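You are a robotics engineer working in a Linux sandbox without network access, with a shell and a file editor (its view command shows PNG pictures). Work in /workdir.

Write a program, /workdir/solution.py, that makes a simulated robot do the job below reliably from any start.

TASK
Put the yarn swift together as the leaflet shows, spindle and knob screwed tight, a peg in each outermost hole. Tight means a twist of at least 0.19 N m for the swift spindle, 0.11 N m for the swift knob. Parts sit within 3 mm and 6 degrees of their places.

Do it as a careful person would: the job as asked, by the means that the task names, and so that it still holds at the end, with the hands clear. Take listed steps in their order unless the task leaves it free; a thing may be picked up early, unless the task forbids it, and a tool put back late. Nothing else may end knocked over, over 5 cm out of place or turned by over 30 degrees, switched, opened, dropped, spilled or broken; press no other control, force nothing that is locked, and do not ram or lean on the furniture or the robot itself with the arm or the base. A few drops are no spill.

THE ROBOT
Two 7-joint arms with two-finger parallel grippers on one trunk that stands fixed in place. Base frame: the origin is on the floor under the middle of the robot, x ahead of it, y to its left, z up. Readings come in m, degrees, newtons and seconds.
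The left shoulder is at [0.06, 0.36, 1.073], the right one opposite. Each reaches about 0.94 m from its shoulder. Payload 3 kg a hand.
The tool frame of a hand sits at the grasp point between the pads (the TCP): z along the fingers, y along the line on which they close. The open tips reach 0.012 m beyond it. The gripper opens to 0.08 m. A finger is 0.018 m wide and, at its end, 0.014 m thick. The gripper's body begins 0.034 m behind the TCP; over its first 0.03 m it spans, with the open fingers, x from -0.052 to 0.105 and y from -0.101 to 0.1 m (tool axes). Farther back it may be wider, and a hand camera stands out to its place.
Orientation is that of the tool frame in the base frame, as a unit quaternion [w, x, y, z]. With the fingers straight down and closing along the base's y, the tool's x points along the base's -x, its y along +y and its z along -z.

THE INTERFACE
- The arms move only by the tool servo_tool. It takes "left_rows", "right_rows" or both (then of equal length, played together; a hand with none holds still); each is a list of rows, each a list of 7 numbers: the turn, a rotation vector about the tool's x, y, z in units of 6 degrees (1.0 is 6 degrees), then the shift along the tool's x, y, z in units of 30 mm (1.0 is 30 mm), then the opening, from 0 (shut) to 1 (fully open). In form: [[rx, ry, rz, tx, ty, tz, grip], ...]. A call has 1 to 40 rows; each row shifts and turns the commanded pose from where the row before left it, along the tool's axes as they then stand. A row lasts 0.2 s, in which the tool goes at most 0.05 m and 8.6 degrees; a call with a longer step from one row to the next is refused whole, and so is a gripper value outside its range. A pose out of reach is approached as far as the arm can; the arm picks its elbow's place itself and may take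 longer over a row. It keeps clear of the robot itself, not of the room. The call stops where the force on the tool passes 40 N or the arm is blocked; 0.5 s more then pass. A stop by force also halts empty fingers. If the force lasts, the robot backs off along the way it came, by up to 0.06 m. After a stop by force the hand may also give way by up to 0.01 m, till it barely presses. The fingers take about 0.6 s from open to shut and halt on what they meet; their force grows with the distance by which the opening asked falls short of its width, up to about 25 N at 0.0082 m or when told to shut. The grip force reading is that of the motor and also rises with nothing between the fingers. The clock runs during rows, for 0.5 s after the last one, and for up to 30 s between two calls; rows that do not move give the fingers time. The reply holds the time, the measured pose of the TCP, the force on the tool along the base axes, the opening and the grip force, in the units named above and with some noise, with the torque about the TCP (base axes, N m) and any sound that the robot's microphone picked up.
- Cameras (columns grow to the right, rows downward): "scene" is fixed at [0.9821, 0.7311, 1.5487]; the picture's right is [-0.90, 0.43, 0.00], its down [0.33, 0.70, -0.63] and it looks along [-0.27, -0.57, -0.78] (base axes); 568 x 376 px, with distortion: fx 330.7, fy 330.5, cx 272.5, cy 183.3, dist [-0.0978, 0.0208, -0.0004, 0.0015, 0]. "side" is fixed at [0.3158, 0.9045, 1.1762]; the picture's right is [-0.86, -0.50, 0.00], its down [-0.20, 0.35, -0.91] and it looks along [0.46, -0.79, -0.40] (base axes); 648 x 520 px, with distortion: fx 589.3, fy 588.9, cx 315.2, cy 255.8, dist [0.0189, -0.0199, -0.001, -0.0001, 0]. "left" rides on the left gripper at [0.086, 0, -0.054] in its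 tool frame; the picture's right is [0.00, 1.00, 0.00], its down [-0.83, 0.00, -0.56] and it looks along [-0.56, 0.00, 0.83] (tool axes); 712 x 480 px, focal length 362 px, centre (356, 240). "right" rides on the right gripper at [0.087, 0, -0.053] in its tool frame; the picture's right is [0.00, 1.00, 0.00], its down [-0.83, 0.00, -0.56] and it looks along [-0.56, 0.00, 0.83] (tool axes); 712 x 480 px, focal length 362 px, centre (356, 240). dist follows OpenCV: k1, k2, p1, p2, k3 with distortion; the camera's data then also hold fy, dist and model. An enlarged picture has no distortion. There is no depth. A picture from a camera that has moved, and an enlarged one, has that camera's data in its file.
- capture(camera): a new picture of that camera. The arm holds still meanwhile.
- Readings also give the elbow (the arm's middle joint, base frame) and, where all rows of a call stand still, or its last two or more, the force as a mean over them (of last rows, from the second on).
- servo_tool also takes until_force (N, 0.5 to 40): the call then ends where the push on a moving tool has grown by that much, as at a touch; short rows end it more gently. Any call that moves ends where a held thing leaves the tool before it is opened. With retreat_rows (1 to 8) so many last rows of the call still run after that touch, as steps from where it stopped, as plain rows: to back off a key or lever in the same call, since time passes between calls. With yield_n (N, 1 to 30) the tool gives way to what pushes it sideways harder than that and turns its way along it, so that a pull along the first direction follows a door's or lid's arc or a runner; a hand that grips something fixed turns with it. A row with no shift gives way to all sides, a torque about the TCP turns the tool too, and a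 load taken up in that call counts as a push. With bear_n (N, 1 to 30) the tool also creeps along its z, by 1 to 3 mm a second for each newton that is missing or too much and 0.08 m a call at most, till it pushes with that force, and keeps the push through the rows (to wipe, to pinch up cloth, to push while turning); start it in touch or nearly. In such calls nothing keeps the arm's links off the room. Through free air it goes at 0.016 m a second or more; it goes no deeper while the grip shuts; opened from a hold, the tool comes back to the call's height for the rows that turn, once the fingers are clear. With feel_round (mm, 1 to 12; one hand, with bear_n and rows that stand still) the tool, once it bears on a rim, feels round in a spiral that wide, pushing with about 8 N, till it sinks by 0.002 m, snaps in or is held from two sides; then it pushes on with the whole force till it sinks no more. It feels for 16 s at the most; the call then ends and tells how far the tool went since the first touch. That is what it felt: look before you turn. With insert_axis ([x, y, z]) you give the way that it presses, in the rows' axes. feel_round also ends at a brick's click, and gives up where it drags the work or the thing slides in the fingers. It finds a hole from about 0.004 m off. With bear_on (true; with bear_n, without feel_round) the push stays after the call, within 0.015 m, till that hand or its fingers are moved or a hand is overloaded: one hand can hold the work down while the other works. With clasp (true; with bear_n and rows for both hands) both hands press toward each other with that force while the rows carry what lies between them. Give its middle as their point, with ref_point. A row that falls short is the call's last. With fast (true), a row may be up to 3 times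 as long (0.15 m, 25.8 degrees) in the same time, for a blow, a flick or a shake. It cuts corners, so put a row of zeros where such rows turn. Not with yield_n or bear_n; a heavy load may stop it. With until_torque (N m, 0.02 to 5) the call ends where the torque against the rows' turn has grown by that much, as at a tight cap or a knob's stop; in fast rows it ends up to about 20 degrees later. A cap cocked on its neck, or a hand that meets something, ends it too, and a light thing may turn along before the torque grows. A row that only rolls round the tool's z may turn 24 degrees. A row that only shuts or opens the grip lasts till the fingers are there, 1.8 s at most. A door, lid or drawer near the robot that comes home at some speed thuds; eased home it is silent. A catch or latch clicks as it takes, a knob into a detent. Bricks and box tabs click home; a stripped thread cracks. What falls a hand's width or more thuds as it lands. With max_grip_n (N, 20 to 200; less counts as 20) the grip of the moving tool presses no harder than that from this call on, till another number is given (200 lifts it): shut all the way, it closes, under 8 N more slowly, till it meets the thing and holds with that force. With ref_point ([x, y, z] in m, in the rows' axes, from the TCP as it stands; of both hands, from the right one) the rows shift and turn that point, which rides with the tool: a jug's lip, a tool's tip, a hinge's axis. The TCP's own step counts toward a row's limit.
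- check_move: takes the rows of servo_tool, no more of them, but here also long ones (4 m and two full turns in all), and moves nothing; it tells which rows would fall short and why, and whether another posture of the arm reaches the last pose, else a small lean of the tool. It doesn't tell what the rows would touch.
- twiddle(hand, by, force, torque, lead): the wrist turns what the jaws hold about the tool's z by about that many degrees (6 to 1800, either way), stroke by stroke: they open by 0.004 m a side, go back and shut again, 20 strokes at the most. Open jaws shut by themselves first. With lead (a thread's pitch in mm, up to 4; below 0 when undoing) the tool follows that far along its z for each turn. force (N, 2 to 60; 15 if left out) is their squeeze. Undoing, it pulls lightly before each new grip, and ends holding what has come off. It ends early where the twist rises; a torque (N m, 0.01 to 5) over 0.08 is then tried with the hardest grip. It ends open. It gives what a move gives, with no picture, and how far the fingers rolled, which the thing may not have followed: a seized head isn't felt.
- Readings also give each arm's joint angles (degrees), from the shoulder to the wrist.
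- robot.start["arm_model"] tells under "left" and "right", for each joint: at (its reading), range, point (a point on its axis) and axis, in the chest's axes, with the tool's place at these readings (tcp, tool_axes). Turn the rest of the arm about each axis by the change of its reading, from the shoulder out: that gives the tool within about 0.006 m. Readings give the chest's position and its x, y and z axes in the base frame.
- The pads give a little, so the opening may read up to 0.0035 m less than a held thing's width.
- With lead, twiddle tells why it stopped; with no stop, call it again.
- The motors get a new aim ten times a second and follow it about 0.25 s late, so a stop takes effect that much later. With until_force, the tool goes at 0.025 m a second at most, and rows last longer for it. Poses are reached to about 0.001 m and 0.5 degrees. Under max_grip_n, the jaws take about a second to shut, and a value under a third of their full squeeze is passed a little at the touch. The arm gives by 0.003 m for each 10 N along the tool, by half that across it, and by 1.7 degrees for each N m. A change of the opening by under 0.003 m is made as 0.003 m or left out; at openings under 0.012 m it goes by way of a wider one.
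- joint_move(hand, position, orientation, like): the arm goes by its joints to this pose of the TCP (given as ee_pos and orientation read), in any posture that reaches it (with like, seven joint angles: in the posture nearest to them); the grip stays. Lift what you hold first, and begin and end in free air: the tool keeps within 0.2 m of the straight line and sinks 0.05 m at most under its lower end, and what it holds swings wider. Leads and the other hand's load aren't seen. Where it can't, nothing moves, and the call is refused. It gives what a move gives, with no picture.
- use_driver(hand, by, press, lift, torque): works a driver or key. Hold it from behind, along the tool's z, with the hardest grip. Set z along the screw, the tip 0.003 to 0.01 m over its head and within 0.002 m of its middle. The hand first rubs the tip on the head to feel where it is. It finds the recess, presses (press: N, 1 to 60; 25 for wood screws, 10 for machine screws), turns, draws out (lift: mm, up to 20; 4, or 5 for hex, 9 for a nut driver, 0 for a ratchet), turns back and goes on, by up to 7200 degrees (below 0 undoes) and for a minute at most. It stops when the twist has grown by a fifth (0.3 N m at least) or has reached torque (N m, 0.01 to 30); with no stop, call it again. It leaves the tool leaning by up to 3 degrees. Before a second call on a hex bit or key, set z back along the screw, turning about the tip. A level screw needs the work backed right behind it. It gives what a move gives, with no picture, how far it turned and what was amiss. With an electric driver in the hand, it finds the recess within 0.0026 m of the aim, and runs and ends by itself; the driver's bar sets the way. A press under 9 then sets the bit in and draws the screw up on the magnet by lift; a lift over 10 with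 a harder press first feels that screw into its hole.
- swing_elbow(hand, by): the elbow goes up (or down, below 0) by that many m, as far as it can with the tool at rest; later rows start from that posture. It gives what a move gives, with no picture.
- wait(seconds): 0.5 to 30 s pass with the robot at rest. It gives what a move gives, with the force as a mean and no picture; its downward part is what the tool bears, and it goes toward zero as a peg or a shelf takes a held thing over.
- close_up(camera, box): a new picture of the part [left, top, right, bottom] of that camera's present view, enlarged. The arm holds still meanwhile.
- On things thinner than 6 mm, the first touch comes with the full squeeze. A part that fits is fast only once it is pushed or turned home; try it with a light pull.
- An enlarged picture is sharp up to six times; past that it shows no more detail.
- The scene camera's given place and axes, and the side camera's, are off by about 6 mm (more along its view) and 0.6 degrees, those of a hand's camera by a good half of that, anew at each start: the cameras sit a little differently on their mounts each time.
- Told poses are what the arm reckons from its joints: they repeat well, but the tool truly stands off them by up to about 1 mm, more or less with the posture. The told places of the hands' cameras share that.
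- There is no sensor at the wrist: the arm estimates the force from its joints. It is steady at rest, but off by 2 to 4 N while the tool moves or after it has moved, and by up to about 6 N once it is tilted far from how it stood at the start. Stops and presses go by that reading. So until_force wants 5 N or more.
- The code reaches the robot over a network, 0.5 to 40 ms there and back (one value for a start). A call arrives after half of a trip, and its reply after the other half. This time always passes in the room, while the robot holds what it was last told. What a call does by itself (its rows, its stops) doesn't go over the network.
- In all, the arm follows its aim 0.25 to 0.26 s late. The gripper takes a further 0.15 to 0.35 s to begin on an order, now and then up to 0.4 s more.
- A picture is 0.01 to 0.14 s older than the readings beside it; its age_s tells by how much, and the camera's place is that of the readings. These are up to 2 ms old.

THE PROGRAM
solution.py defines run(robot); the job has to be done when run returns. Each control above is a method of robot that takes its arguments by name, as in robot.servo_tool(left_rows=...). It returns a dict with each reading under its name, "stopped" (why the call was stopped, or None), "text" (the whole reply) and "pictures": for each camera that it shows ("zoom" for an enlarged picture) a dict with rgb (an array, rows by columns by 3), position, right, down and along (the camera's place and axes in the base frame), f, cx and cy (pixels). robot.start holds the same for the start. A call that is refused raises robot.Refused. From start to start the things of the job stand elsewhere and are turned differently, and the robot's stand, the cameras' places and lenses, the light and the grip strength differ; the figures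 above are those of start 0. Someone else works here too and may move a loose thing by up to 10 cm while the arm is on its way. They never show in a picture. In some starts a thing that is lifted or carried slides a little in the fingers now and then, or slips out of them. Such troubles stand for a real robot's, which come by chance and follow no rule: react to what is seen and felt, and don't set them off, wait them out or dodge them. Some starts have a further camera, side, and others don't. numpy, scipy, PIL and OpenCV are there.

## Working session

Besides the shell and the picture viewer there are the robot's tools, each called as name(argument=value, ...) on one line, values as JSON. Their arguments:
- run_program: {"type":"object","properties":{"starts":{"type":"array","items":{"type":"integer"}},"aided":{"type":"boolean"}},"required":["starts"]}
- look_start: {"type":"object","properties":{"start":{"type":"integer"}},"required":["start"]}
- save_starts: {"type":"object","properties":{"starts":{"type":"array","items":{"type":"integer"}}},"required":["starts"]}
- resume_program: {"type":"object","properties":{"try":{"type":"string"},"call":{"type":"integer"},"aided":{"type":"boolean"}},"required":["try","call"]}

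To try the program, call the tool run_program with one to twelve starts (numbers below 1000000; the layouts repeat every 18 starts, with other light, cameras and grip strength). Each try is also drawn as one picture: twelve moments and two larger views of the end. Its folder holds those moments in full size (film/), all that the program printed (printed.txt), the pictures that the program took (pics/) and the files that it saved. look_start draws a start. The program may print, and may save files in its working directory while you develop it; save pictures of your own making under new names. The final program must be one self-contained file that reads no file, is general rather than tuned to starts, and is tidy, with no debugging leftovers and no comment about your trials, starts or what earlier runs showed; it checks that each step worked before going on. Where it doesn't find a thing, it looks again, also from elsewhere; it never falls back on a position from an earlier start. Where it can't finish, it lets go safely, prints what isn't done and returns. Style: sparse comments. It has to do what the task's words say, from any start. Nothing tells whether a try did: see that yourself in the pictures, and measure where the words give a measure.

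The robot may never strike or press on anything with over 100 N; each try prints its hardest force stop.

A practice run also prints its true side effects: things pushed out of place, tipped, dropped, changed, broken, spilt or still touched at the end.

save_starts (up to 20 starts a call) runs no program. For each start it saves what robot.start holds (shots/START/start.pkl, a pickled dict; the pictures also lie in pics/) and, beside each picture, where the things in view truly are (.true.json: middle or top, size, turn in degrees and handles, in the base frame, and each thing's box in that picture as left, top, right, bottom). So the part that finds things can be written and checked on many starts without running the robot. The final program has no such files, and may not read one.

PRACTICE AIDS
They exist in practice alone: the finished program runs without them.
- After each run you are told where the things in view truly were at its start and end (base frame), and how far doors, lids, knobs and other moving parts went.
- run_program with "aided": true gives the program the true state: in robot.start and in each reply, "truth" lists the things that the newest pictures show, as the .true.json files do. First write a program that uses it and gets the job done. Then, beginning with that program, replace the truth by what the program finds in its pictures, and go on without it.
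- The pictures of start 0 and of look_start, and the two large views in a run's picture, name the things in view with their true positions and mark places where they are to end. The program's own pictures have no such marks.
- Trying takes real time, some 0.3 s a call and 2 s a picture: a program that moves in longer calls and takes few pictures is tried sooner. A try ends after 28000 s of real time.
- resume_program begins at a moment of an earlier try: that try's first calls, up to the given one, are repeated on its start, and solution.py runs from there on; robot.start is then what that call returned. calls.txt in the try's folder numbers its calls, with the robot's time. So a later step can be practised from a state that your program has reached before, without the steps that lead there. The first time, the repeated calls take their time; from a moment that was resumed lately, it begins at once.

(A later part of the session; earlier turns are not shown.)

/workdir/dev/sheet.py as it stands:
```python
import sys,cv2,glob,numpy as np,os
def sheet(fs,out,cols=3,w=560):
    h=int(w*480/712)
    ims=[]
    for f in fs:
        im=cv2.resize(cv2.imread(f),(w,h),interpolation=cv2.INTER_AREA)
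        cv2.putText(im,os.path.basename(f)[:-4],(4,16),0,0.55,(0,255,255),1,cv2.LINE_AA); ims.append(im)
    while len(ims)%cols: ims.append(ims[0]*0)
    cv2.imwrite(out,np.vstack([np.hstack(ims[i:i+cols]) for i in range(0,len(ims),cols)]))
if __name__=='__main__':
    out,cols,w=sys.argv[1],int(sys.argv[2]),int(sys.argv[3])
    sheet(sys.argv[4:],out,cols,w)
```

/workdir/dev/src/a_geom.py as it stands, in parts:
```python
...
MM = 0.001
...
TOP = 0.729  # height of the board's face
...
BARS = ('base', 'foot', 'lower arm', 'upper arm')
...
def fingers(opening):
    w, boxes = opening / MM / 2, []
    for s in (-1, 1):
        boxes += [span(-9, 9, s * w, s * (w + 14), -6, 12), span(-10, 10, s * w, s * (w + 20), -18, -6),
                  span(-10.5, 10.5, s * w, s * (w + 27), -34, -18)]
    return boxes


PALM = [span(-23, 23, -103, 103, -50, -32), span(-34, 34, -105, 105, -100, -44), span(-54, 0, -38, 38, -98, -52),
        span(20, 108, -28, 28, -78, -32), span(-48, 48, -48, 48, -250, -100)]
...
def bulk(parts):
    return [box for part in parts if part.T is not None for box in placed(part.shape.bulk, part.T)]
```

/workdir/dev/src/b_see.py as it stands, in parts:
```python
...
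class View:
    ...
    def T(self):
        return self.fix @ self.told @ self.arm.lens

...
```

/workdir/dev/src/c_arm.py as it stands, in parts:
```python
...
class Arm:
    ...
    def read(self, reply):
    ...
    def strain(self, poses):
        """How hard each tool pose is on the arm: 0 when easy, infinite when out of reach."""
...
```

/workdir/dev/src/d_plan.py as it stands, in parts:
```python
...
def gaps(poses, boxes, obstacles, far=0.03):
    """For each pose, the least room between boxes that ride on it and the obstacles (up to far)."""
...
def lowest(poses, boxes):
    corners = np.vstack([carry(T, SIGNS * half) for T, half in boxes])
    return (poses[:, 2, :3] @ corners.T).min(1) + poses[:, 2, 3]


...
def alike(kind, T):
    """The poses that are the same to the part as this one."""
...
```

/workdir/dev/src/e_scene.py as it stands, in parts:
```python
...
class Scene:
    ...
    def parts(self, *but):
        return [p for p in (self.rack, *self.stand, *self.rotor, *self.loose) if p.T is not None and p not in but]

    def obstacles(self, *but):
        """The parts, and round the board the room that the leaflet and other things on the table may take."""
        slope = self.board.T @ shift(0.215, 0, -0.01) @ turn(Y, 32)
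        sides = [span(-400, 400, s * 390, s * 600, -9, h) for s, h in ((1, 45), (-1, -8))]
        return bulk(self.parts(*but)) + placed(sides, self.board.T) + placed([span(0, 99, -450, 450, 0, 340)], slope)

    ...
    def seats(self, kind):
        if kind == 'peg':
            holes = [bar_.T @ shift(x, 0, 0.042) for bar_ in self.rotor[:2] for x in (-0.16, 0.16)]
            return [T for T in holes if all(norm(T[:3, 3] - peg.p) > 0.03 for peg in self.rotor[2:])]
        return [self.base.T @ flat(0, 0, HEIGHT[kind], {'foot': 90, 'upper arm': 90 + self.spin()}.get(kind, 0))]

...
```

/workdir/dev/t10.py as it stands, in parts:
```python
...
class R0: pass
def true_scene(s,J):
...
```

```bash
                if other.kind not in BARS and min(table(arm, other.kind, [other.T], GRIPS[other.kind], obstacles)[0].min()
                                                  for arm in self.arms) > 8:
                    return other
        return None

    # ---- taking and placing

    def fetch(self, part, seats, aside=False):
        """Picks the part up and returns the move that it is held for."""
        scene, looks = self.scene, 0
        while True:
            move = self.route(part, seats, aside)
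            if np.isinf(move.cost):
                raise Trouble(f'there is no way to take the {part.kind}')
            arm, hover = move.arm, shift(z=LIFT) @ move.pick
            if looks and arm.off(hover) < 0.012:
                break
            self.travel(arm, hover, move.grip.width + GAPE)
            looks += 1
            if locate(part, arm.look(), scene.parts(), 6) < 0.55 or looks > 4:
                raise Trouble(f'the {part.kind} is not where it was')
            part.lay = part.T
        self.descend(arm, move.pick)
        arm.clamp(move.grip.width)
        x, _, z = (inv(arm.T) @ move.pick)[:3, 3]
        arm.load, arm.held, arm.width = part, shift(x, 0, z) @ inv(move.grip.T), move.grip.width
        arm.rise(LIFT)
        return move

    def check_load(self, arm):
        part = arm.load
        if self.scene.refit_load(arm, arm.look(*[carry(part.T, part.shape.corners)] * (part.kind not in BARS))) < 0.5:
            raise Trouble(f'the {part.kind} is not to be seen between the fingers')

    def lay_down(self, arm, place):
        """Lays the held part down in this pose."""
        part = arm.load
        self.travel(arm, shift(z=0.03) @ place @ inv(arm.held))
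        self.scene.refit_load(arm, arm.look())
        if part.kind not in BARS:
            place = pose((swing(part.T[:3, 2], place[:3, 2]) @ part.T)[:3, :3], place[:3, 3])
        arm.go(shift(z=0.008) @ place @ inv(arm.held), 0.01)
        arm.go(shift(z=-0.5 * MM) @ place @ inv(arm.held), 0.0015, until_force=6)
        arm.release(arm.width + GAPE)
        part.T = part.lay = place
        arm.rise(LIFT)

    def hand_over(self, move):
        giver, taker, part = self.right, self.left, self.right.load
        self.travel(giver, move.place)
        self.check_load(giver)
        spindle = self.meeting() @ inv(SHAFT.T)
        goal = pose((swing(part.T[:3, 2], spindle[:3, 2]) @ part.T)[:3, :3], spindle[:3, 3]) @ inv(giver.held)
        if gaps(goal[None], fingers(giver.width + GAPE) + PALM, placed(fingers(0.03) + PALM, self.meeting()))[0] < MM:
            raise Trouble('the spindle has turned between the fingers')
        giver.settle(goal, 0.6 * MM)
        self.travel(taker, shift(y=0.08) @ self.meeting() @ shift(z=-0.07), 0.03, alone=False)
        goal = part.T @ inv(spindle) @ self.meeting()
        goal = shift(*carry(part.T, SHAFT.T[:3, 3])) @ swing(spindle[:3, 2], part.T[:3, 2]) @ RECEIVE
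        taker.go(goal @ shift(z=-0.05))
        for back in (0.01, 0):
            if taker.go(goal @ shift(z=-back), 0.005, until_force=8):
                taker.go(goal @ shift(z=-0.08))
                raise Trouble('the hands met in passing the spindle')
        try:
            taker.clamp(SHAFT.width)
        except Trouble:
            taker.jaws(0.03)
            taker.go(goal @ shift(z=-0.08))
            raise
        giver.release(giver.width + 2 * GAPE)
        taker.load, taker.held, taker.width = part, inv(SHAFT.T), SHAFT.width
        giver.go(giver.T @ shift(z=-0.07))
        self.travel(giver, giver.rest, alone=False)

    def align(self, arm):
        """Looks at the held part and its seat together."""
        scene, part = self.scene, arm.load
        end = part.shape.corners[part.shape.corners[:, 2] < (-0.03 if part.kind == 'peg' else 0.012)]
        if part.kind in BARS:
            end = SIGNS * (0.025, 0.025, 0.011)
        views = arm.look(np.vstack([carry(part.T, end), carry(shift(z=min(ENTRY[part.kind], 0.02)) @ scene.seat_of(part), end)]))
        if scene.refit_load(arm, views) < 0.5:
            raise Trouble(f'the {part.kind} is not to be seen between the fingers')
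        if scene.refit(views) < 0.5:
            raise Trouble('the swift is not where it was')

    def over_seat(self, arm, height):
        return shift(z=height) @ self.scene.seat_of(arm.load) @ inv(arm.held)

    def mate(self, arm, place):
        """Brings the held part down on its seat, or on the start of its thread."""
        scene, part = self.scene, arm.load
        entry, end = ENTRY[part.kind], THREAD.get(part.kind, 0)
        self.travel(arm, shift(z=entry + 0.025) @ place)
        for attempt in range(4):
            self.align(arm)
            goal = self.over_seat(arm, end)[None]
            room = gaps(goal, fingers(arm.width + GAPE / 2) + PALM, scene.obstacles(part))[0]
            if room < 0 or lowest(goal, fingers(arm.width) + PALM)[0] < TOP - MM or np.isinf(arm.strain(goal)[0]):
                raise Trouble(f'the {part.kind} has turned between the fingers')
            arm.go(self.over_seat(arm, entry + 0.012), 0.01)
            arm.go(self.over_seat(arm, entry + 0.008), 0.004)
            self.align(arm)
            for height in (0.005, 0.0035, 0.002):
                arm.go(self.over_seat(arm, entry + height), 0.003)
            goal = self.over_seat(arm, end - (0.0015 if end else 0.0005))
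            for _ in range(3):
                if not arm.go(goal, 0.0015, until_force=6) or arm.T[2, 3] - goal[2, 3] < 2.5 * MM:
                    break
                if attempt or arm.T[2, 3] - goal[2, 3] < entry - 3 * MM:
                    arm.play([arm.row()] * 2, bear_n=8, feel_round=2 + attempt)
                    goal = shift(*arm.T[:2, 3] - goal[:2, 3]) @ goal
                else:
                    break
            self.align(arm)
            beside, over, turned_ = scene.misfit(part)
            if beside < 2 * MM and over < end + 2.5 * MM and turned_ < (2.5 if part.kind in BARS else 6):
                return
            arm.rise(entry + 0.02 - over)
        raise Trouble(f'the {part.kind} does not go into its place')

    def gauge(self, arm, part, slack=1):
        """Looks where a part that was let go sits on the swift. Returns its misfit."""
        scene, before = self.scene, self.scene.seat_of(part)
        views = arm.look(carry(part.T, SIGNS * 0.025 if part.kind in BARS else part.shape.corners))
        if scene.refit(views) < 0.5:
            raise Trouble('the swift is not where it was')
        part.T = scene.seat_of(part) @ inv(before) @ part.T
        facets = 15 * (part.kind in THREAD)
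        search(Body([part], (9,) * 6, part.T), views[:1], scene.parts(), (0, 0, 2.5, 0, 0, 0))
        search(Body([part], (9,) * 6, part.T), views, scene.parts(), (0, 0, 0, 0, 0, facets))
        body = Body([part], (0.4 * slack, 0.4 * slack, 2, slack, slack, 1 + facets))
        if share(refine(body, views, scene.parts())) < 0.5:
            raise Trouble(f'the {part.kind} has not stayed on the swift')
        part.lay = part.T
        return scene.misfit(part)

    # ---- screwing

    def orbit(self, arm, axis, degrees, step, press, **options):
        """Turns the hand clockwise about the upright through axis, down the thread and pressed down by press."""
        start, n = arm.T, int(np.ceil(degrees / step))
        poses = [shift(z=-press * k) @ start for k in (0.5, 1, 1)]
        arm.follow(poses)
        arc = [shift(z=-a / 360 * MM) @ about(axis, turn(Z, -a)) @ arm.T for a in np.arange(1, n + 1) * degrees / n]
        for first in range(0, n, 40):
            last = arc[first - 1] if first else arm.T
            rows = [arm.row(inv(a) @ b) for a, b in zip([last] + arc[first:first + 39], arc[first:first + 40])]
            stopped = arm.play(rows, **options)
            if stopped:
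                return stopped
        return None

    def screw(self, arm, part, grip):
        """Screws the part down, stroke by stroke, till it is on its seat and goes no further."""
        scene, height, still = self.scene, THREAD[part.kind], 0
        for _ in range(24):
            if arm.load:
                axis = part.p
            else:
                goal = self.stroke_start(arm, shift(*part.p) @ grip.T)
                arm.settle(goal, 0.4 * MM, 3)
                arm.clamp(grip.width)
                axis = arm.T[:3, 3] + arm.T[:3, 0] * ((part.p - arm.T[:3, 3]) @ arm.T[:3, 0])
            stopped = self.orbit(arm, axis, STROKE, 8, 2 * MM, until_torque=0.3)
            arm.release(grip.width + GAPE)
            part.T = shift(z=height - 0.4 * MM) @ scene.seat_of(part)
            goal = self.stroke_start(arm, shift(*part.p) @ grip.T)
            arm.go(shift(*goal[:3, 3]) @ turn(Z, arm.angles(arm.T)[0]) @ DOWN)
            arm.roll(arm.angles(goal)[0] - arm.angles(arm.T)[0])
            before, height = height, self.gauge(arm, part)[1]
            still = still + 1 if before - height < 0.3 * MM else 0
            if height < 0.8 * MM and still >= (2 if stopped else 1):
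                arm.rise(LIFT)
                return
            if still > 4:
                break
        raise Trouble(f'the {part.kind} does not go down its thread')

    def tighten(self, part):
        """The smooth shaft slips too soon: takes the collar, holds the base down by it and turns it home."""
        scene = self.scene
        for press in (5 * MM, 7 * MM, 8 * MM):
            starts = alike(part.kind, scene.seat_of(part)) @ COLLAR_GRIP.T
            cost = [sum(costs(arm, about(part.p, turn(Z, -a)) @ starts, COLLAR_GRIP.width + GAPE, scene.obstacles(part))
                        for a in (0, 25, 50)) for arm in self.arms]
            side, i = np.unravel_index(np.argmin(cost), np.shape(cost))
            if np.isinf(cost[side][i]):
                raise Trouble('the collar is out of reach')
            arm, before = self.arms[side], part.p.copy()
            self.travel(arm, shift(z=LIFT) @ starts[i], COLLAR_GRIP.width + GAPE)
            self.gauge(arm, part)
            start, turned_ = shift(*scene.seat_of(part)[:3, 3] - before) @ starts[i], heading(scene.base.T)
            self.descend(arm, start)
            arm.clamp(COLLAR_GRIP.width)
            self.orbit(arm, part.p, 50, 2, press, until_torque=0.45)
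            arm.release(COLLAR_GRIP.width + GAPE)
            arm.rise(LIFT)
            if scene.refit(arm.look(), 20) > 0.5 and abs(wrap(heading(scene.base.T) - turned_)) < 8:
                return
        raise Trouble('the base turns along with the spindle')

    # ---- the rotor

    def turn_rotor(self, degrees):
        """Pushes the rotor round with an arm of it between the open fingers."""
        scene, grips = self.scene, [Grip(32, s * x, 6, tilt) for s in (-1, 1) for x in (60, 80, 100) for tilt in (0, -15, 15)]
        scene.arrange()
        starts = np.array([T @ grip.T for bar_ in scene.rotor[:2] for T in alike(bar_.kind, bar_.T) for grip in grips])
        riders = bulk(scene.rotor[2:] + scene.stand[-1:])
        crowded = np.where(gaps(starts, fingers(0.032 + GAPE) + PALM, riders) > 4 * MM, 0, np.inf)
        arc = [about(scene.base.p, turn(Z, a)) for a in np.linspace(0, degrees, int(abs(degrees) / 3) + 2)]
        cost = [crowded + sum(costs(arm, T @ starts, 0.032 + GAPE, scene.obstacles(*scene.rotor)) for T in arc[::5] + arc[-1:])
                for arm in self.arms]
        side, i = np.unravel_index(np.argmin(cost), np.shape(cost))
        if np.isinf(cost[side][i]):
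            raise Trouble('the rotor is out of reach')
        arm, held, aim = self.arms[side], inv(scene.rotor[0].T) @ starts[i], scene.spin() + degrees
        self.travel(arm, shift(z=LIFT) @ starts[i], 0.032 + GAPE)
        if scene.refit(arm.look()) < 0.5:
            raise Trouble('the swift is not where it was')
        start, degrees = scene.rotor[0].T @ held, wrap(aim - scene.spin())
        self.descend(arm, start)
        arm.jaws(0.035)
        arm.follow([about(scene.base.p, turn(Z, a)) @ start for a in np.linspace(0, degrees, int(abs(degrees) / 3) + 2)])
        done = about(scene.base.p, turn(Z, wrap(arm.angles(arm.T)[0] - arm.angles(start)[0])))
        for part in scene.rotor:
            part.T = done @ part.T
        arm.jaws(0.032 + GAPE)
        arm.rise(LIFT)
        if scene.refit(arm.look()) < 0.5:
            raise Trouble('the swift is not where it was')
        scene.arrange()

    def handy_holes(self):
        """The free outer holes that the hand at the rack reaches well, after turning the rotor if there is none."""
        for _ in range(3):
            seats = self.scene.seats('peg')
            cost = table(self.right, 'peg', seats, GRIPS['peg'][:5], self.scene.obstacles())[0].min(1)
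            if cost.min() < 7:
                return [seat for seat, c in zip(seats, cost) if c < 7]
            self.turn_rotor(90)
        return self.scene.seats('peg')

    # ---- the steps

    def step(self):
        """Does the next thing that is to be done, and checks it."""
        scene = self.scene
        scene.arrange()
        kind = scene.loose[0].kind
        known = [p for p in scene.loose if p.kind == kind and p.T is not None]
        if not known:
            raise Trouble(f'the {kind} was not found')
        seats = self.handy_holes() if kind == 'peg' else scene.seats(kind)
        part = min(known, key=lambda p: (lean(p.T) > 20, p.p[0]))
        other = self.hindrance(part)
        move = self.fetch(other, scene.seats(other.kind), True) if other else self.fetch(part, seats)
        arm, grip, place = move.arm, move.grip, move.place
        if not move.seat:
            self.lay_down(arm, place @ inv(grip.T))
            return
        if kind == 'spindle' and grip is not SHAFT:
            self.hand_over(move)
            arm, grip, place = self.left, SHAFT, self.stroke_start(self.left, seats[0] @ SHAFT.T)
        self.mate(arm, place)
        if kind in THREAD:
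            self.screw(arm, part, grip)
            if kind == 'spindle':
                self.tighten(part)
        else:
            arm.release(grip.width + GAPE)
            part.T = scene.seat_of(part)
            arm.rise(LIFT)
            beside, over, turned_ = self.gauge(arm, part, 2)
            if beside > 2.2 * MM or over > 2 * MM or turned_ > 5:
                raise Trouble(f'the {kind} is not down in its place')
        scene.add(part)

    def finish(self):
        for _ in range(3):
            if abs(wrap(self.scene.spin(), 180)) > 2:
                self.turn_rotor(-wrap(self.scene.spin(), 180))

    def let_go(self):
        """Frees both hands without dropping anything."""
        for arm in self.arms:
            if arm.load:
                self.lay_down(arm, arm.load.lay)
            elif arm.T[2, 3] < TOP + 0.2:
                arm.jaws(min(0.08, arm.opening + GAPE))
                arm.rise(LIFT)

    def park(self):
        for arm in self.arms:
            self.travel(arm, arm.rest, alone=False)


def run(robot):
    job, troubles, unsure = Job(robot), 0, True
    while troubles < 12:
        try:
            if unsure:
                job.let_go()
                job.survey()
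                unsure = False
            if job.scene.loose:
                job.step()
            else:
                job.finish()
                break
        except Trouble as trouble:
            print(f'Trying again: {trouble}.')
            troubles, unsure = troubles + 1, True
    job.let_go()
    job.park()
    if job.scene.loose:
        print('Not done:', ', '.join(part.kind for part in job.scene.loose))
E
python3 - <<'E'
s=open('/workdir/dev/src/b_see.py').read()
s=s.replace('''def share(hits''','''def refine(body, views, others):
    """Fits the body to the whole picture and then to its enlargements as well."""
    hits = fit(body, views[:1], others)[1]
    return fit(body, views, others, (6, 4, 3))[1] if len(views) > 1 else hits


def share(hits''')
open('/workdir/dev/src/b_see.py','w').write(s)
E
cat > dev/t10.py <<'E'
exec(open('/workdir/dev/off.py').read())
import time
class R0: pass
def true_scene(s,J):
    sc=J.scene; tp=true_parts(s)
    for p in tp:
        t=getattr(p,'true',None)
        if p.kind in('board','rack','base'): getattr(sc,p.kind).T=p.T
        else:
            q=[q for q in sc.loose if q.kind==p.kind and q.T is None][0]; q.T=p.T
            if p.kind in('spindle','ring') and t['tilt']>5: q.T=POSES[s][p.kind]
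    return sc
if not os.path.exists('/tmp/poses.pkl'):
    __name__='x'; exec(open('/workdir/dev/t6.py').read()); POSES={}
    for s in range(18):
        _,V=views_of(str(s)); tp=true_parts(s); board,rack=[p for p in tp if p.kind in('board','rack')]; POSES[s]={}
        for v in V:
            anchor(v,[board,rack],[]); P=carry(board.T,np.random.uniform(-1,1,(900,3))*[0.19,0.36,0]); P=P[v.open_to(P,[])]
            if len(P): v.arm.white=np.median(v.sample(v.rgb,v.project(P)[0][None])[0],0); v.tint('red')
        for p in tp:
            if p.kind in('spindle','ring') and p.true['tilt']>5:
                sc,T=find_small(p.kind,V,[q for q in tp if q.kind in BARS+('rack','peg')],board); T[:3,3]=p.p; POSES[s][p.kind]=T; print(s,p.kind,sc,lean(T),p.true['tilt'])
    pickle.dump(POSES,open('/tmp/poses.pkl','wb'))
POSES=pickle.load(open('/tmp/poses.pkl','rb'))
def desc(m,part): return f"{m.arm.side[0].upper()} c{m.cost:.1f} x{m.grip.T[0,3]*1000:.0f} t{m.grip.tilt} r{m.arm.angles(m.pick)[0]:.0f}"+(f">{m.arm.angles(m.place)[0]:.0f}" if m.seat else f" ASIDE{m.place[:2,3].round(2)}")
for s in map(int,sys.argv[1:]):
    r=R0(); r.start=pickle.load(open(f'shots/{s}/start.pkl','rb')); J=Job(r); sc=true_scene(s,J); o=f'{s}: '; t0=time.time()
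    for n in range(20):
        if not sc.loose: break
        kind=sc.loose[0].kind; part=min([p for p in sc.loose if p.kind==kind],key=lambda p:p.p[0])
        def tr(d):
            global o; o+=' SPIN'
            for p in sc.rotor: p.T=about(sc.base.p,turn(Z,d))@p.T
        J.turn_rotor=tr
        seats=J.handy_holes() if kind=='peg' else sc.seats(kind)
        other=J.hindrance(part); m=J.route(other,sc.seats(other.kind),True) if other else J.route(part,seats); p=other or part
        if np.isinf(m.cost): o+=f' | {p.kind} IMPOSSIBLE'; 
        else: o+=f' | {p.kind[:3]} {desc(m,p)}'
        if np.isinf(m.cost) and other: other.T=None
        elif np.isinf(m.cost) or m.seat:
            part.T=m.place@inv(m.grip.T) if kind=='peg' else seats[0]; sc.add(part)
        else: p.T=m.place@inv(m.grip.T)
    print(o,'%.0fs'%(time.time()-t0),flush=True)
E
python3 dev/t10.py 0 1 2
```

```text
0 spindle 0.7882553339004517 103.61763500908665 102
1 spindle 0.8005633354187012 106.8046585406481 108
2 spindle 0.8147168755531311 102.86952348154828 102
3 spindle 0.8667747974395752 102.39080334469618 102
4 spindle 0.7486183047294617 102.63134155830133 102
5 spindle 0.7505071759223938 102.44074892909364 102
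6 ring 0.948049281176465 29.409830592064672 30
6 spindle 0.7768993377685547 105.02992987413383 102
7 ring 0.9630098524659975 26.624308432914944 30
7 spindle 0.8481674790382385 103.68851594122103 102
8 spindle 0.7974873185157776 102.38503582506198 102
9 spindle 0.9299540519714355 104.53376551915973 102
10 spindle 0.7923717498779297 110.48825551249654 113
11 spindle 0.846157968044281 102.87679715786523 102
12 spindle 0.809925377368927 101.93495106191428 102
13 spindle 0.8270102143287659 109.62543273738213 108
14 spindle 0.8304913640022278 102.07232151488834 102
15 spindle 0.6388397216796875 103.3089389671181 102
17 spindle 0.833895742893219 105.51630244481227 102Traceback (most recent call last):
  File "/workdir/dev/t10.py", line 36, in <module>
    other=J.hindrance(part); m=J.route(other,sc.seats(other.kind),True) if other else J.route(part,seats); p=other or part
                               ~~~~~~~^^^^^^^^^^^^^^^^^^^^^^^^^^^^^^^^^
  File "/workdir/dev/src/f_job.py", line 97, in route
    places = scene.free_places(part) if aside or direct > 16 else []
             ~~~~~~~~~~~~~~~~~^^^^^^
  File "/workdir/dev/src/e_scene.py", line 73, in free_places
    turns = {'ring': [np.eye(4)], 'knob': [np.eye(4)] + [turn(Z, a) @ turn(Y, 90) for a in range(0, 360, 90)] * (lean(part.T) > 120)}
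                                                        ~~~~~~~~~~~~~~~~~~~~~~~~~~~~~~~~~~~~~~~~~~~~~~~~~~~~~~^~~~~~~~~~~~~~~~~~~~~~
TypeError: can't multiply sequence by non-int of type 'numpy.bool'
```

```bash
cd /workdir; sed -i 's/\* (lean(part.T) > 120)}/* int(lean(part.T) > 120)}/' dev/src/e_scene.py; export OMP_NUM_THREADS=1; python3 dev/t10.py 0 1 2 3 4 5 6 7 8 > /tmp/a 2>&1 & OMP_NUM_THREADS=1 python3 dev/t10.py 9 10 11 12 13 14 15 16 17 >/tmp/b 2>&1; wait; head -1 /tmp/a; cat /tmp/a /tmp/b | sed -E 's/\| peg.* ([0-9]+s)$/\1/'
```

```text
0:  | foo R c11.7 x-111 t-25 r0>0 | spi R c7.0 x-3 t-102 r228>90 | rin L c4.4 x-0 t0 r-0>0 | kno L c11.7 x2 t25 r-210 ASIDE[0.61 0.32] | low L c2.6 x-36 t0 r-0>-90 | upp L c5.7 x50 t0 r-0>0 | kno L c1.3 x-0 t0 r-0>80 | peg R c2.0 x0 t0 r0>0 | peg R c2.1 x0 t0 r0>0 SPIN | peg R c2.1 x0 t0 r-0>0 SPIN | peg R c3.2 x0 t-25 r0>0 4s
0:  | foo R c11.7 x-111 t-25 r0>0 | spi R c7.0 x-3 t-102 r228>90 | rin L c4.4 x-0 t0 r-0>0 | kno L c11.7 x2 t25 r-210 ASIDE[0.61 0.32] | low L c2.6 x-36 t0 r-0>-90 | upp L c5.7 x50 t0 r-0>0 | kno L c1.3 x-0 t0 r-0>80 4s
1:  | rin L c10.5 x-0 t0 r-0 ASIDE[0.65 0.07] | foot IMPOSSIBLE | spi L c13.1 x1 t102 r-39 ASIDE[ 0.64 -0.03] | spi R c4.5 x-3 t-102 r0>90 | rin L c4.4 x-0 t0 r0>0 | kno R c10.0 x-0 t-12 r60 ASIDE[0.65 0.02] | low L c3.2 x36 t0 r-0>-90 | upp L c5.7 x50 t0 r0>0 | kno L c1.4 x-0 t0 r0>80 7s
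2:  | rin L c10.0 x-0 t0 r-0 ASIDE[0.6  0.27] | foot IMPOSSIBLE | spi R c4.7 x-3 t-102 r146>90 | rin L c4.1 x-0 t0 r-0>0 | low L c2.6 x-36 t0 r0>-90 | upp L c5.7 x50 t0 r-0>0 | kno L c1.4 x-0 t0 r0>80 4s
3:  | rin L c10.5 x-0 t0 r0 ASIDE[0.65 0.07] | foo R c7.1 x-91 t-25 r0>0 | spi R c5.5 x-3 t-102 r178>90 | rin L c4.4 x-0 t0 r0>0 | low L c2.6 x-36 t0 r0>-90 | upp L c5.7 x50 t0 r-0>0 | kno L c1.4 x-0 t0 r0>80 3s
4:  | foo R c7.1 x-91 t-25 r0>0 | spi L c13.0 x-1 t-102 r-115 ASIDE[0.59 0.07] | spi R c4.5 x-3 t-102 r0>90 | rin L c4.4 x-0 t0 r30>-0 | low L c2.6 x-36 t0 r0>-90 | upp L c5.7 x-36 t0 r7>0 | kno L c3.2 x-0 t0 r-0>80 3s
5:  | rin L c10.5 x-0 t0 r0 ASIDE[0.65 0.07] | foot IMPOSSIBLE | spi R c4.6 x-3 t-102 r14>90 | rin L c4.4 x-0 t0 r-0>-0 | low L c2.6 x-36 t0 r0>-90 | upp L c5.7 x50 t0 r0>0 | kno L c1.6 x-0 t0 r0>80 3s
6:  | foot IMPOSSIBLE | spi R c7.8 x-3 t-102 r-82>90 | rin L c4.4 x0 t25 r0>-90 | low L c2.6 x-36 t0 r0>-90 | upp L c5.7 x50 t0 r-0>0 | kno L c1.4 x-0 t0 r-0>80 2s
7:  | foo L c3.6 x-50 t-12 r-8>0 | spi R c8.1 x-3 t-102 r-84>90 | rin L c4.7 x0 t12 r2>-0 | low L c2.6 x-36 t0 r0>-90 | upp L c5.7 x50 t0 r0>0 | kno R c11.6 x-2 t-25 r0 ASIDE[0.65 0.02] | kno L c1.4 x-0 t0 r-0>80 4s
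8:  | rin L c10.5 x-0 t0 r0 ASIDE[0.6  0.07] | foo L c4.7 x-70 t-12 r-5>0 | spi R c6.0 x-3 t-102 r166>90 | rin L c4.4 x-0 t0 r0>0 | low L c2.6 x-36 t0 r0>-90 | upper arm IMPOSSIBLE | kno L c1.4 x-0 t0 r-0>80 3s
9:  | foot IMPOSSIBLE | spindle IMPOSSIBLE | rin L c4.4 x-0 t0 r0>0 | low L c3.9 x-36 t0 r3>-90 | upp L c5.7 x50 t0 r0>0 | kno L c1.4 x-0 t0 r0>80 4s
10:  | rin L c10.5 x-0 t0 r0 ASIDE[0.65 0.07] | foo L c3.9 x-70 t-12 r-3>-0 | spi R c5.9 x-3 t-102 r207>90 | rin L c4.4 x-0 t0 r0>-0 | low L c2.6 x-36 t0 r-2>-90 | upp L c5.7 x50 t0 r0>0 | kno L c1.4 x-0 t0 r-0>80 2s
11:  | foo L c16.2 x-91 t-25 r0 ASIDE[0.66 0.26] | foo L c3.0 x50 t0 r-90>-0 | spindle IMPOSSIBLE | rin L c4.4 x-0 t0 r0>0 | low L c2.6 x-36 t0 r0>-90 | upp L c5.7 x50 t0 r0>0 | kno L c1.4 x-0 t0 r0>80 3s
12:  | foo L c21.3 x-111 t-25 r-92 ASIDE[0.63 0.1 ] | foo L c3.1 x50 t0 r-45>0 | spindle IMPOSSIBLE | rin L c4.5 x-0 t0 r-60>0 | low L c2.6 x-36 t0 r0>-90 | upp L c5.7 x50 t0 r0>0 | kno L c1.4 x-0 t0 r0>80 4s
13:  | foot IMPOSSIBLE | spi R c4.8 x-3 t-102 r136>90 | rin L c4.5 x-0 t0 r-60>0 | low L c2.6 x-36 t0 r1>-90 | upp L c5.7 x50 t0 r-0>0 | kno L c9.9 x-0 t-12 r-0 ASIDE[0.65 0.02] | kno L c1.4 x-0 t0 r0>80 5s
14:  | foo R c8.1 x-91 t-25 r0>0 | spi R c4.7 x-3 t-102 r193>90 | rin L c4.2 x-0 t0 r0>0 | low L c2.6 x-36 t0 r9>-90 | upp L c5.7 x50 t0 r-0>0 | kno L c1.4 x-0 t0 r0>80 4s
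15:  | foot IMPOSSIBLE | spindle IMPOSSIBLE | rin L c4.4 x-0 t0 r0>0 | low L c3.2 x-36 t0 r-0>-90 | upp L c5.7 x50 t0 r-0>0 | kno L c1.4 x-0 t0 r0>83 3s
16:  | rin L c9.4 x-0 t0 r0 ASIDE[0.6  0.32] | foo R c6.6 x-91 t-25 r-8>0 | spi L c1.4 x0 t0 r0>80 | rin L c3.8 x-0 t0 r0>0 | low L c5.0 x36 t0 r0>-90 | upp L c5.7 x-36 t0 r5>0 | kno L c1.4 x-0 t0 r0>80 3s
17:  | foo L c5.8 x70 t25 r-190>-180 | spi R c4.7 x-3 t-102 r-71>90 | rin L c4.5 x-0 t0 r-75>0 | low L c2.6 x-36 t0 r0>-90 | upp L c5.7 x50 t0 r0>0 | kno L c1.4 x-0 t0 r0>80 2s
```

```bash
cd /workdir; cat > dev/t11.py <<'E'
import sys; args=sys.argv[1:]; sys.argv=sys.argv[:1]
exec(open('/workdir/dev/t10.py').read())
s=int(args[0]); kind=args[1]
r=R0(); r.start=pickle.load(open(f'shots/{s}/start.pkl','rb')); J=Job(r); sc=true_scene(s,J)
while sc.loose[0].kind!=kind:
    p=sc.loose[0]; p.T=sc.seats(p.kind)[0]; sc.add(p)
part=sc.loose[0]; print(part.p,part.T[:3,2],[(p.kind,p.p[:2]) for p in sc.loose if p.kind in('knob','ring','spindle','upper arm')])
def why(T,g):
    hand=fingers(g.width+GAPE)+PALM; T=T[None]
    rooms={p.kind:gaps(T,hand,bulk([p]))[0] for p in sc.parts(part)[::-1] if p.kind!='peg'}; rooms['peg']=gaps(T,hand,bulk([p for p in sc.loose if p.kind=='peg']))[0]; rooms['out']=gaps(T,hand,sc.obstacles(*sc.parts()))[0]
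    return f"fl{(lowest(T,hand)[0]-TOP)*1000:.0f} L{J.left.strain(T)[0]:.1f} R{J.right.strain(T)[0]:.1f} "+' '.join(f'{k[:3]}{v*1000:.0f}' for k,v in rooms.items() if v<0.006)
for g in GRIPS[kind]:
    if kind in BARS:
        if abs(g.T[0,3])>float(args[2])*MM and g.cost*4%1!=-1 and abs(g.T[2,3]-0.0055)>1e-4:
            P=min(alike(kind,part.T)@g.T,key=lambda T:T[0,3]); Q=min(alike(kind,sc.seats(kind)[0])@g.T,key=lambda T:T[0,3])
            print(f'x{g.T[0,3]*1000:.0f} t{g.tilt}',why(P,g),'  ||  ',why(Q,g))
    else:
        P=min(alike(kind,part.T)@g.T,key=lambda T:T[2,2]); print(g.tilt,why(P,g))
E
python3 dev/t11.py 6 foot 80; python3 dev/t11.py 8 'upper arm' 0 | head -24; for s in 9 11 12 15; do python3 dev/t11.py $s spindle | awk 'NR%2==0 || NR==1'; done
```

```text
[ 0.755 -0.077  0.74 ] [0. 0. 1.] [('spindle', array([ 0.771, -0.008])), ('ring', array([0.555, 0.329])), ('upper arm', array([0.755, 0.493])), ('knob', array([ 0.581, -0.075]))]
x-91 t-42 fl-30 L0.0 R1.2 kno-35   ||   fl-30 Linf R0.0 
x-91 t-34 fl-16 L0.0 R0.1 kno-27   ||   fl-16 L1.1 R0.0 
x-91 t-25 fl2 L0.0 R0.0 kno-13   ||   fl2 L0.0 R0.0 
x-111 t-42 fl-30 L0.0 R1.6 kno-24   ||   fl-30 Linf R0.0 
x-111 t-34 fl-16 L0.0 R0.3 kno-15   ||   fl-16 L1.6 R0.0 
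x-111 t-25 fl2 L0.0 R0.0 kno-5   ||   fl2 L0.0 R0.0 
x89 t-42 fl-30 Linf Rinf spi5 peg-25   ||   fl-30 L0.9 Rinf bas-34
x89 t-34 fl-16 Linf R0.6 spi5 peg-30   ||   fl-16 L0.0 Rinf bas-22
x109 t-42 fl-30 Linf Rinf spi5 peg-30   ||   fl-30 L0.0 Rinf bas-32
[0.809 0.504 0.738] [0. 0. 1.] [('upper arm', array([0.809, 0.504])), ('knob', array([ 0.635, -0.002]))]
x-37 t-42 fl-32 L0.9 Rinf out-21   ||   fl24 L1.3 R0.0 
x-37 t-34 fl-18 L0.0 Rinf out-15   ||   fl38 L0.1 R0.0 
x-37 t-25 fl-0 L0.0 Rinf out-9   ||   fl56 L0.0 R0.3 
x-36 t-12 fl3 L0.0 Rinf out-2   ||   fl59 L0.0 Rinf 
x-36 t0 fl4 L0.0 Rinf out1   ||   fl60 L0.0 Rinf 
x-51 t-42 fl-32 L1.1 Rinf out-21   ||   fl24 L1.7 R0.0 
x-51 t-34 fl-18 L0.0 Rinf out-15   ||   fl38 L0.1 R0.0 
x-51 t-25 fl-0 L0.0 Rinf out-9   ||   fl56 L0.0 R0.0 
x-50 t-12 fl3 L0.0 Rinf out-2   ||   fl59 L0.0 R2.8 
x-71 t-42 fl-32 L1.6 Rinf out-21   ||   fl24 L2.1 R0.0 
x-71 t-34 fl-18 L0.2 Rinf out-15   ||   fl38 L0.3 R0.0 
x-71 t-25 fl-0 L0.0 Rinf out-9   ||   fl56 L0.0 R0.0 
x-70 t-12 fl3 L0.0 Rinf out-2   ||   fl59 L0.0 R0.3 
x-91 t-42 fl-32 L2.1 Rinf out-21   ||   fl24 L2.7 R0.0 
x-91 t-34 fl-18 L0.4 Rinf out-15   ||   fl38 L0.5 R0.0 
x-91 t-25 fl-0 L0.0 Rinf out-9   ||   fl56 L0.0 R0.0 
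x-111 t-42 fl-32 L2.7 Rinf out-21   ||   fl24 Linf R0.0 
x-111 t-34 fl-18 L0.6 Rinf out-15   ||   fl38 L0.8 R0.0 
x-111 t-25 fl-0 L0.0 Rinf out-9   ||   fl56 L0.0 R0.0 
x35 t-42 fl-32 Linf Rinf out-21   ||   fl24 Linf Rinf low-3 spi0 foo2
x35 t-34 fl-18 Linf Rinf out-15   ||   fl38 Linf Rinf low2 spi4
x35 t-25 fl-0 Linf Rinf out-9   ||   fl56 L0.0 Rinf 
x36 t-12 fl3 L0.4 Rinf out-2   ||   fl59 L0.0 Rinf 
[ 0.583 -0.146  0.74 ] [-0.32  -0.914 -0.251] [('spindle', array([ 0.583, -0.146])), ('ring', array([0.563, 0.318])), ('upper arm', array([0.755, 0.493])), ('knob', array([ 0.595, -0.087]))]
0 fl-101 Linf R1.4 rac-2 out-39
-80 fl3 L0.0 R0.0 rac-8 peg-5
-102 fl5 L0.0 Rinf rac-7 peg-7
-112 fl5 L0.0 Rinf rac-6 peg-7
-125 fl3 L0.0 Rinf rac-7 peg-7
-140 fl-19 L0.0 Rinf kno-6 rac-7 peg-7
80 fl2 Linf R0.0 rac-8 peg-5
102 fl5 Linf R0.0 rac-7 peg-7
112 fl5 L0.9 R0.0 rac-6 peg-7
125 fl3 L0.0 R0.0 rac-7 peg-7
140 fl2 L0.0 R0.0 rac-7 peg-7
[ 0.602 -0.139  0.74 ] [-0.677 -0.701 -0.223] [('spindle', array([ 0.602, -0.139])), ('ring', array([0.585, 0.162])), ('upper arm', array([0.755, 0.493])), ('knob', array([0.667, 0.002]))]
0 fl-94 Linf Rinf rac-13 out-42
-80 fl3 L0.0 R3.0 rac-9
-102 fl5 L0.0 R2.9 rac-7 peg-14
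-112 fl4 L0.0 R1.5 rac-8 peg-27
-125 fl3 L0.0 R0.8 rac-9 peg-35
-140 fl-23 L0.0 R0.7 rac-10 peg-34
80 fl3 L0.6 R0.0 rac-9
102 fl5 L0.0 R0.0 rac-7 peg-14
112 fl4 L0.0 R0.0 rac-8 peg-27
125 fl3 L0.0 R0.0 rac-9 peg-35
140 fl2 L0.0 R0.0 rac-10 peg-34
[ 0.591 -0.143  0.74 ] [ 0.832  0.515 -0.207] [('spindle', array([ 0.591, -0.143])), ('ring', array([0.626, 0.22 ])), ('upper arm', array([0.755, 0.493])), ('knob', array([ 0.587, -0.069]))]
0 fl-90 Linf Rinf kno-10 rac-33 peg-28
-80 fl2 L0.0 R0.0 rac2
-102 fl5 L0.0 R0.0 rac2
-112 fl4 L0.0 R0.0 rac0
-125 fl2 L0.0 R0.5 rac-1
-140 fl-25 L1.9 Rinf rac-0 out-15
80 fl2 L0.0 R0.0 rac2
102 fl5 L0.0 R0.0 rac2
112 fl4 L0.0 R0.2 rac0
125 fl2 L0.0 R0.8 rac-1
140 fl2 L0.0 Rinf rac-0
[ 0.637 -0.07   0.74 ] [-0.822  0.521 -0.23 ] [('spindle', array([ 0.637, -0.07 ])), ('ring', array([0.63 , 0.357])), ('upper arm', array([0.746, 0.535])), ('knob', array([0.574, 0.069]))]
0 fl-96 Linf R0.6 kno-3 rac-0
-80 fl3 L0.0 R0.0 rac-9 peg-17
-102 fl5 L0.0 R0.0 rac-7 peg-23
-112 fl4 L0.0 R0.0 rac-8 peg-33
-125 fl3 Linf R0.0 rac-9 peg-33
-140 fl-22 Linf R0.0 rac-34 peg-32
80 fl3 L0.0 R0.0 rac-9
102 fl5 L0.0 R0.0 rac-7 peg-10
112 fl4 L0.0 R0.0 rac-8 peg-23
125 fl3 Linf R0.0 rac-9 peg-30
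140 fl2 Linf R0.0 rac-10 peg-32
```

```bash
cd /workdir; ls runs/008_start0/pics | tr '\n' ' '; python3 dev/sheet.py view/s.png 2 760 $(ls runs/008_start0/pics/*zoom.png | sed -n 3,4p)
```

```text
023_zoom.json 023_zoom.png 030_zoom.json 030_zoom.png 037_zoom.json 037_zoom.png 043_zoom.json 043_zoom.png 045_zoom.json 045_zoom.png 049_right.json 049_right.png 050_zoom.json 050_zoom.png 051_zoom.json 051_zoom.png 056_zoom.json 056_zoom.png 057_zoom.json 057_zoom.png 
```

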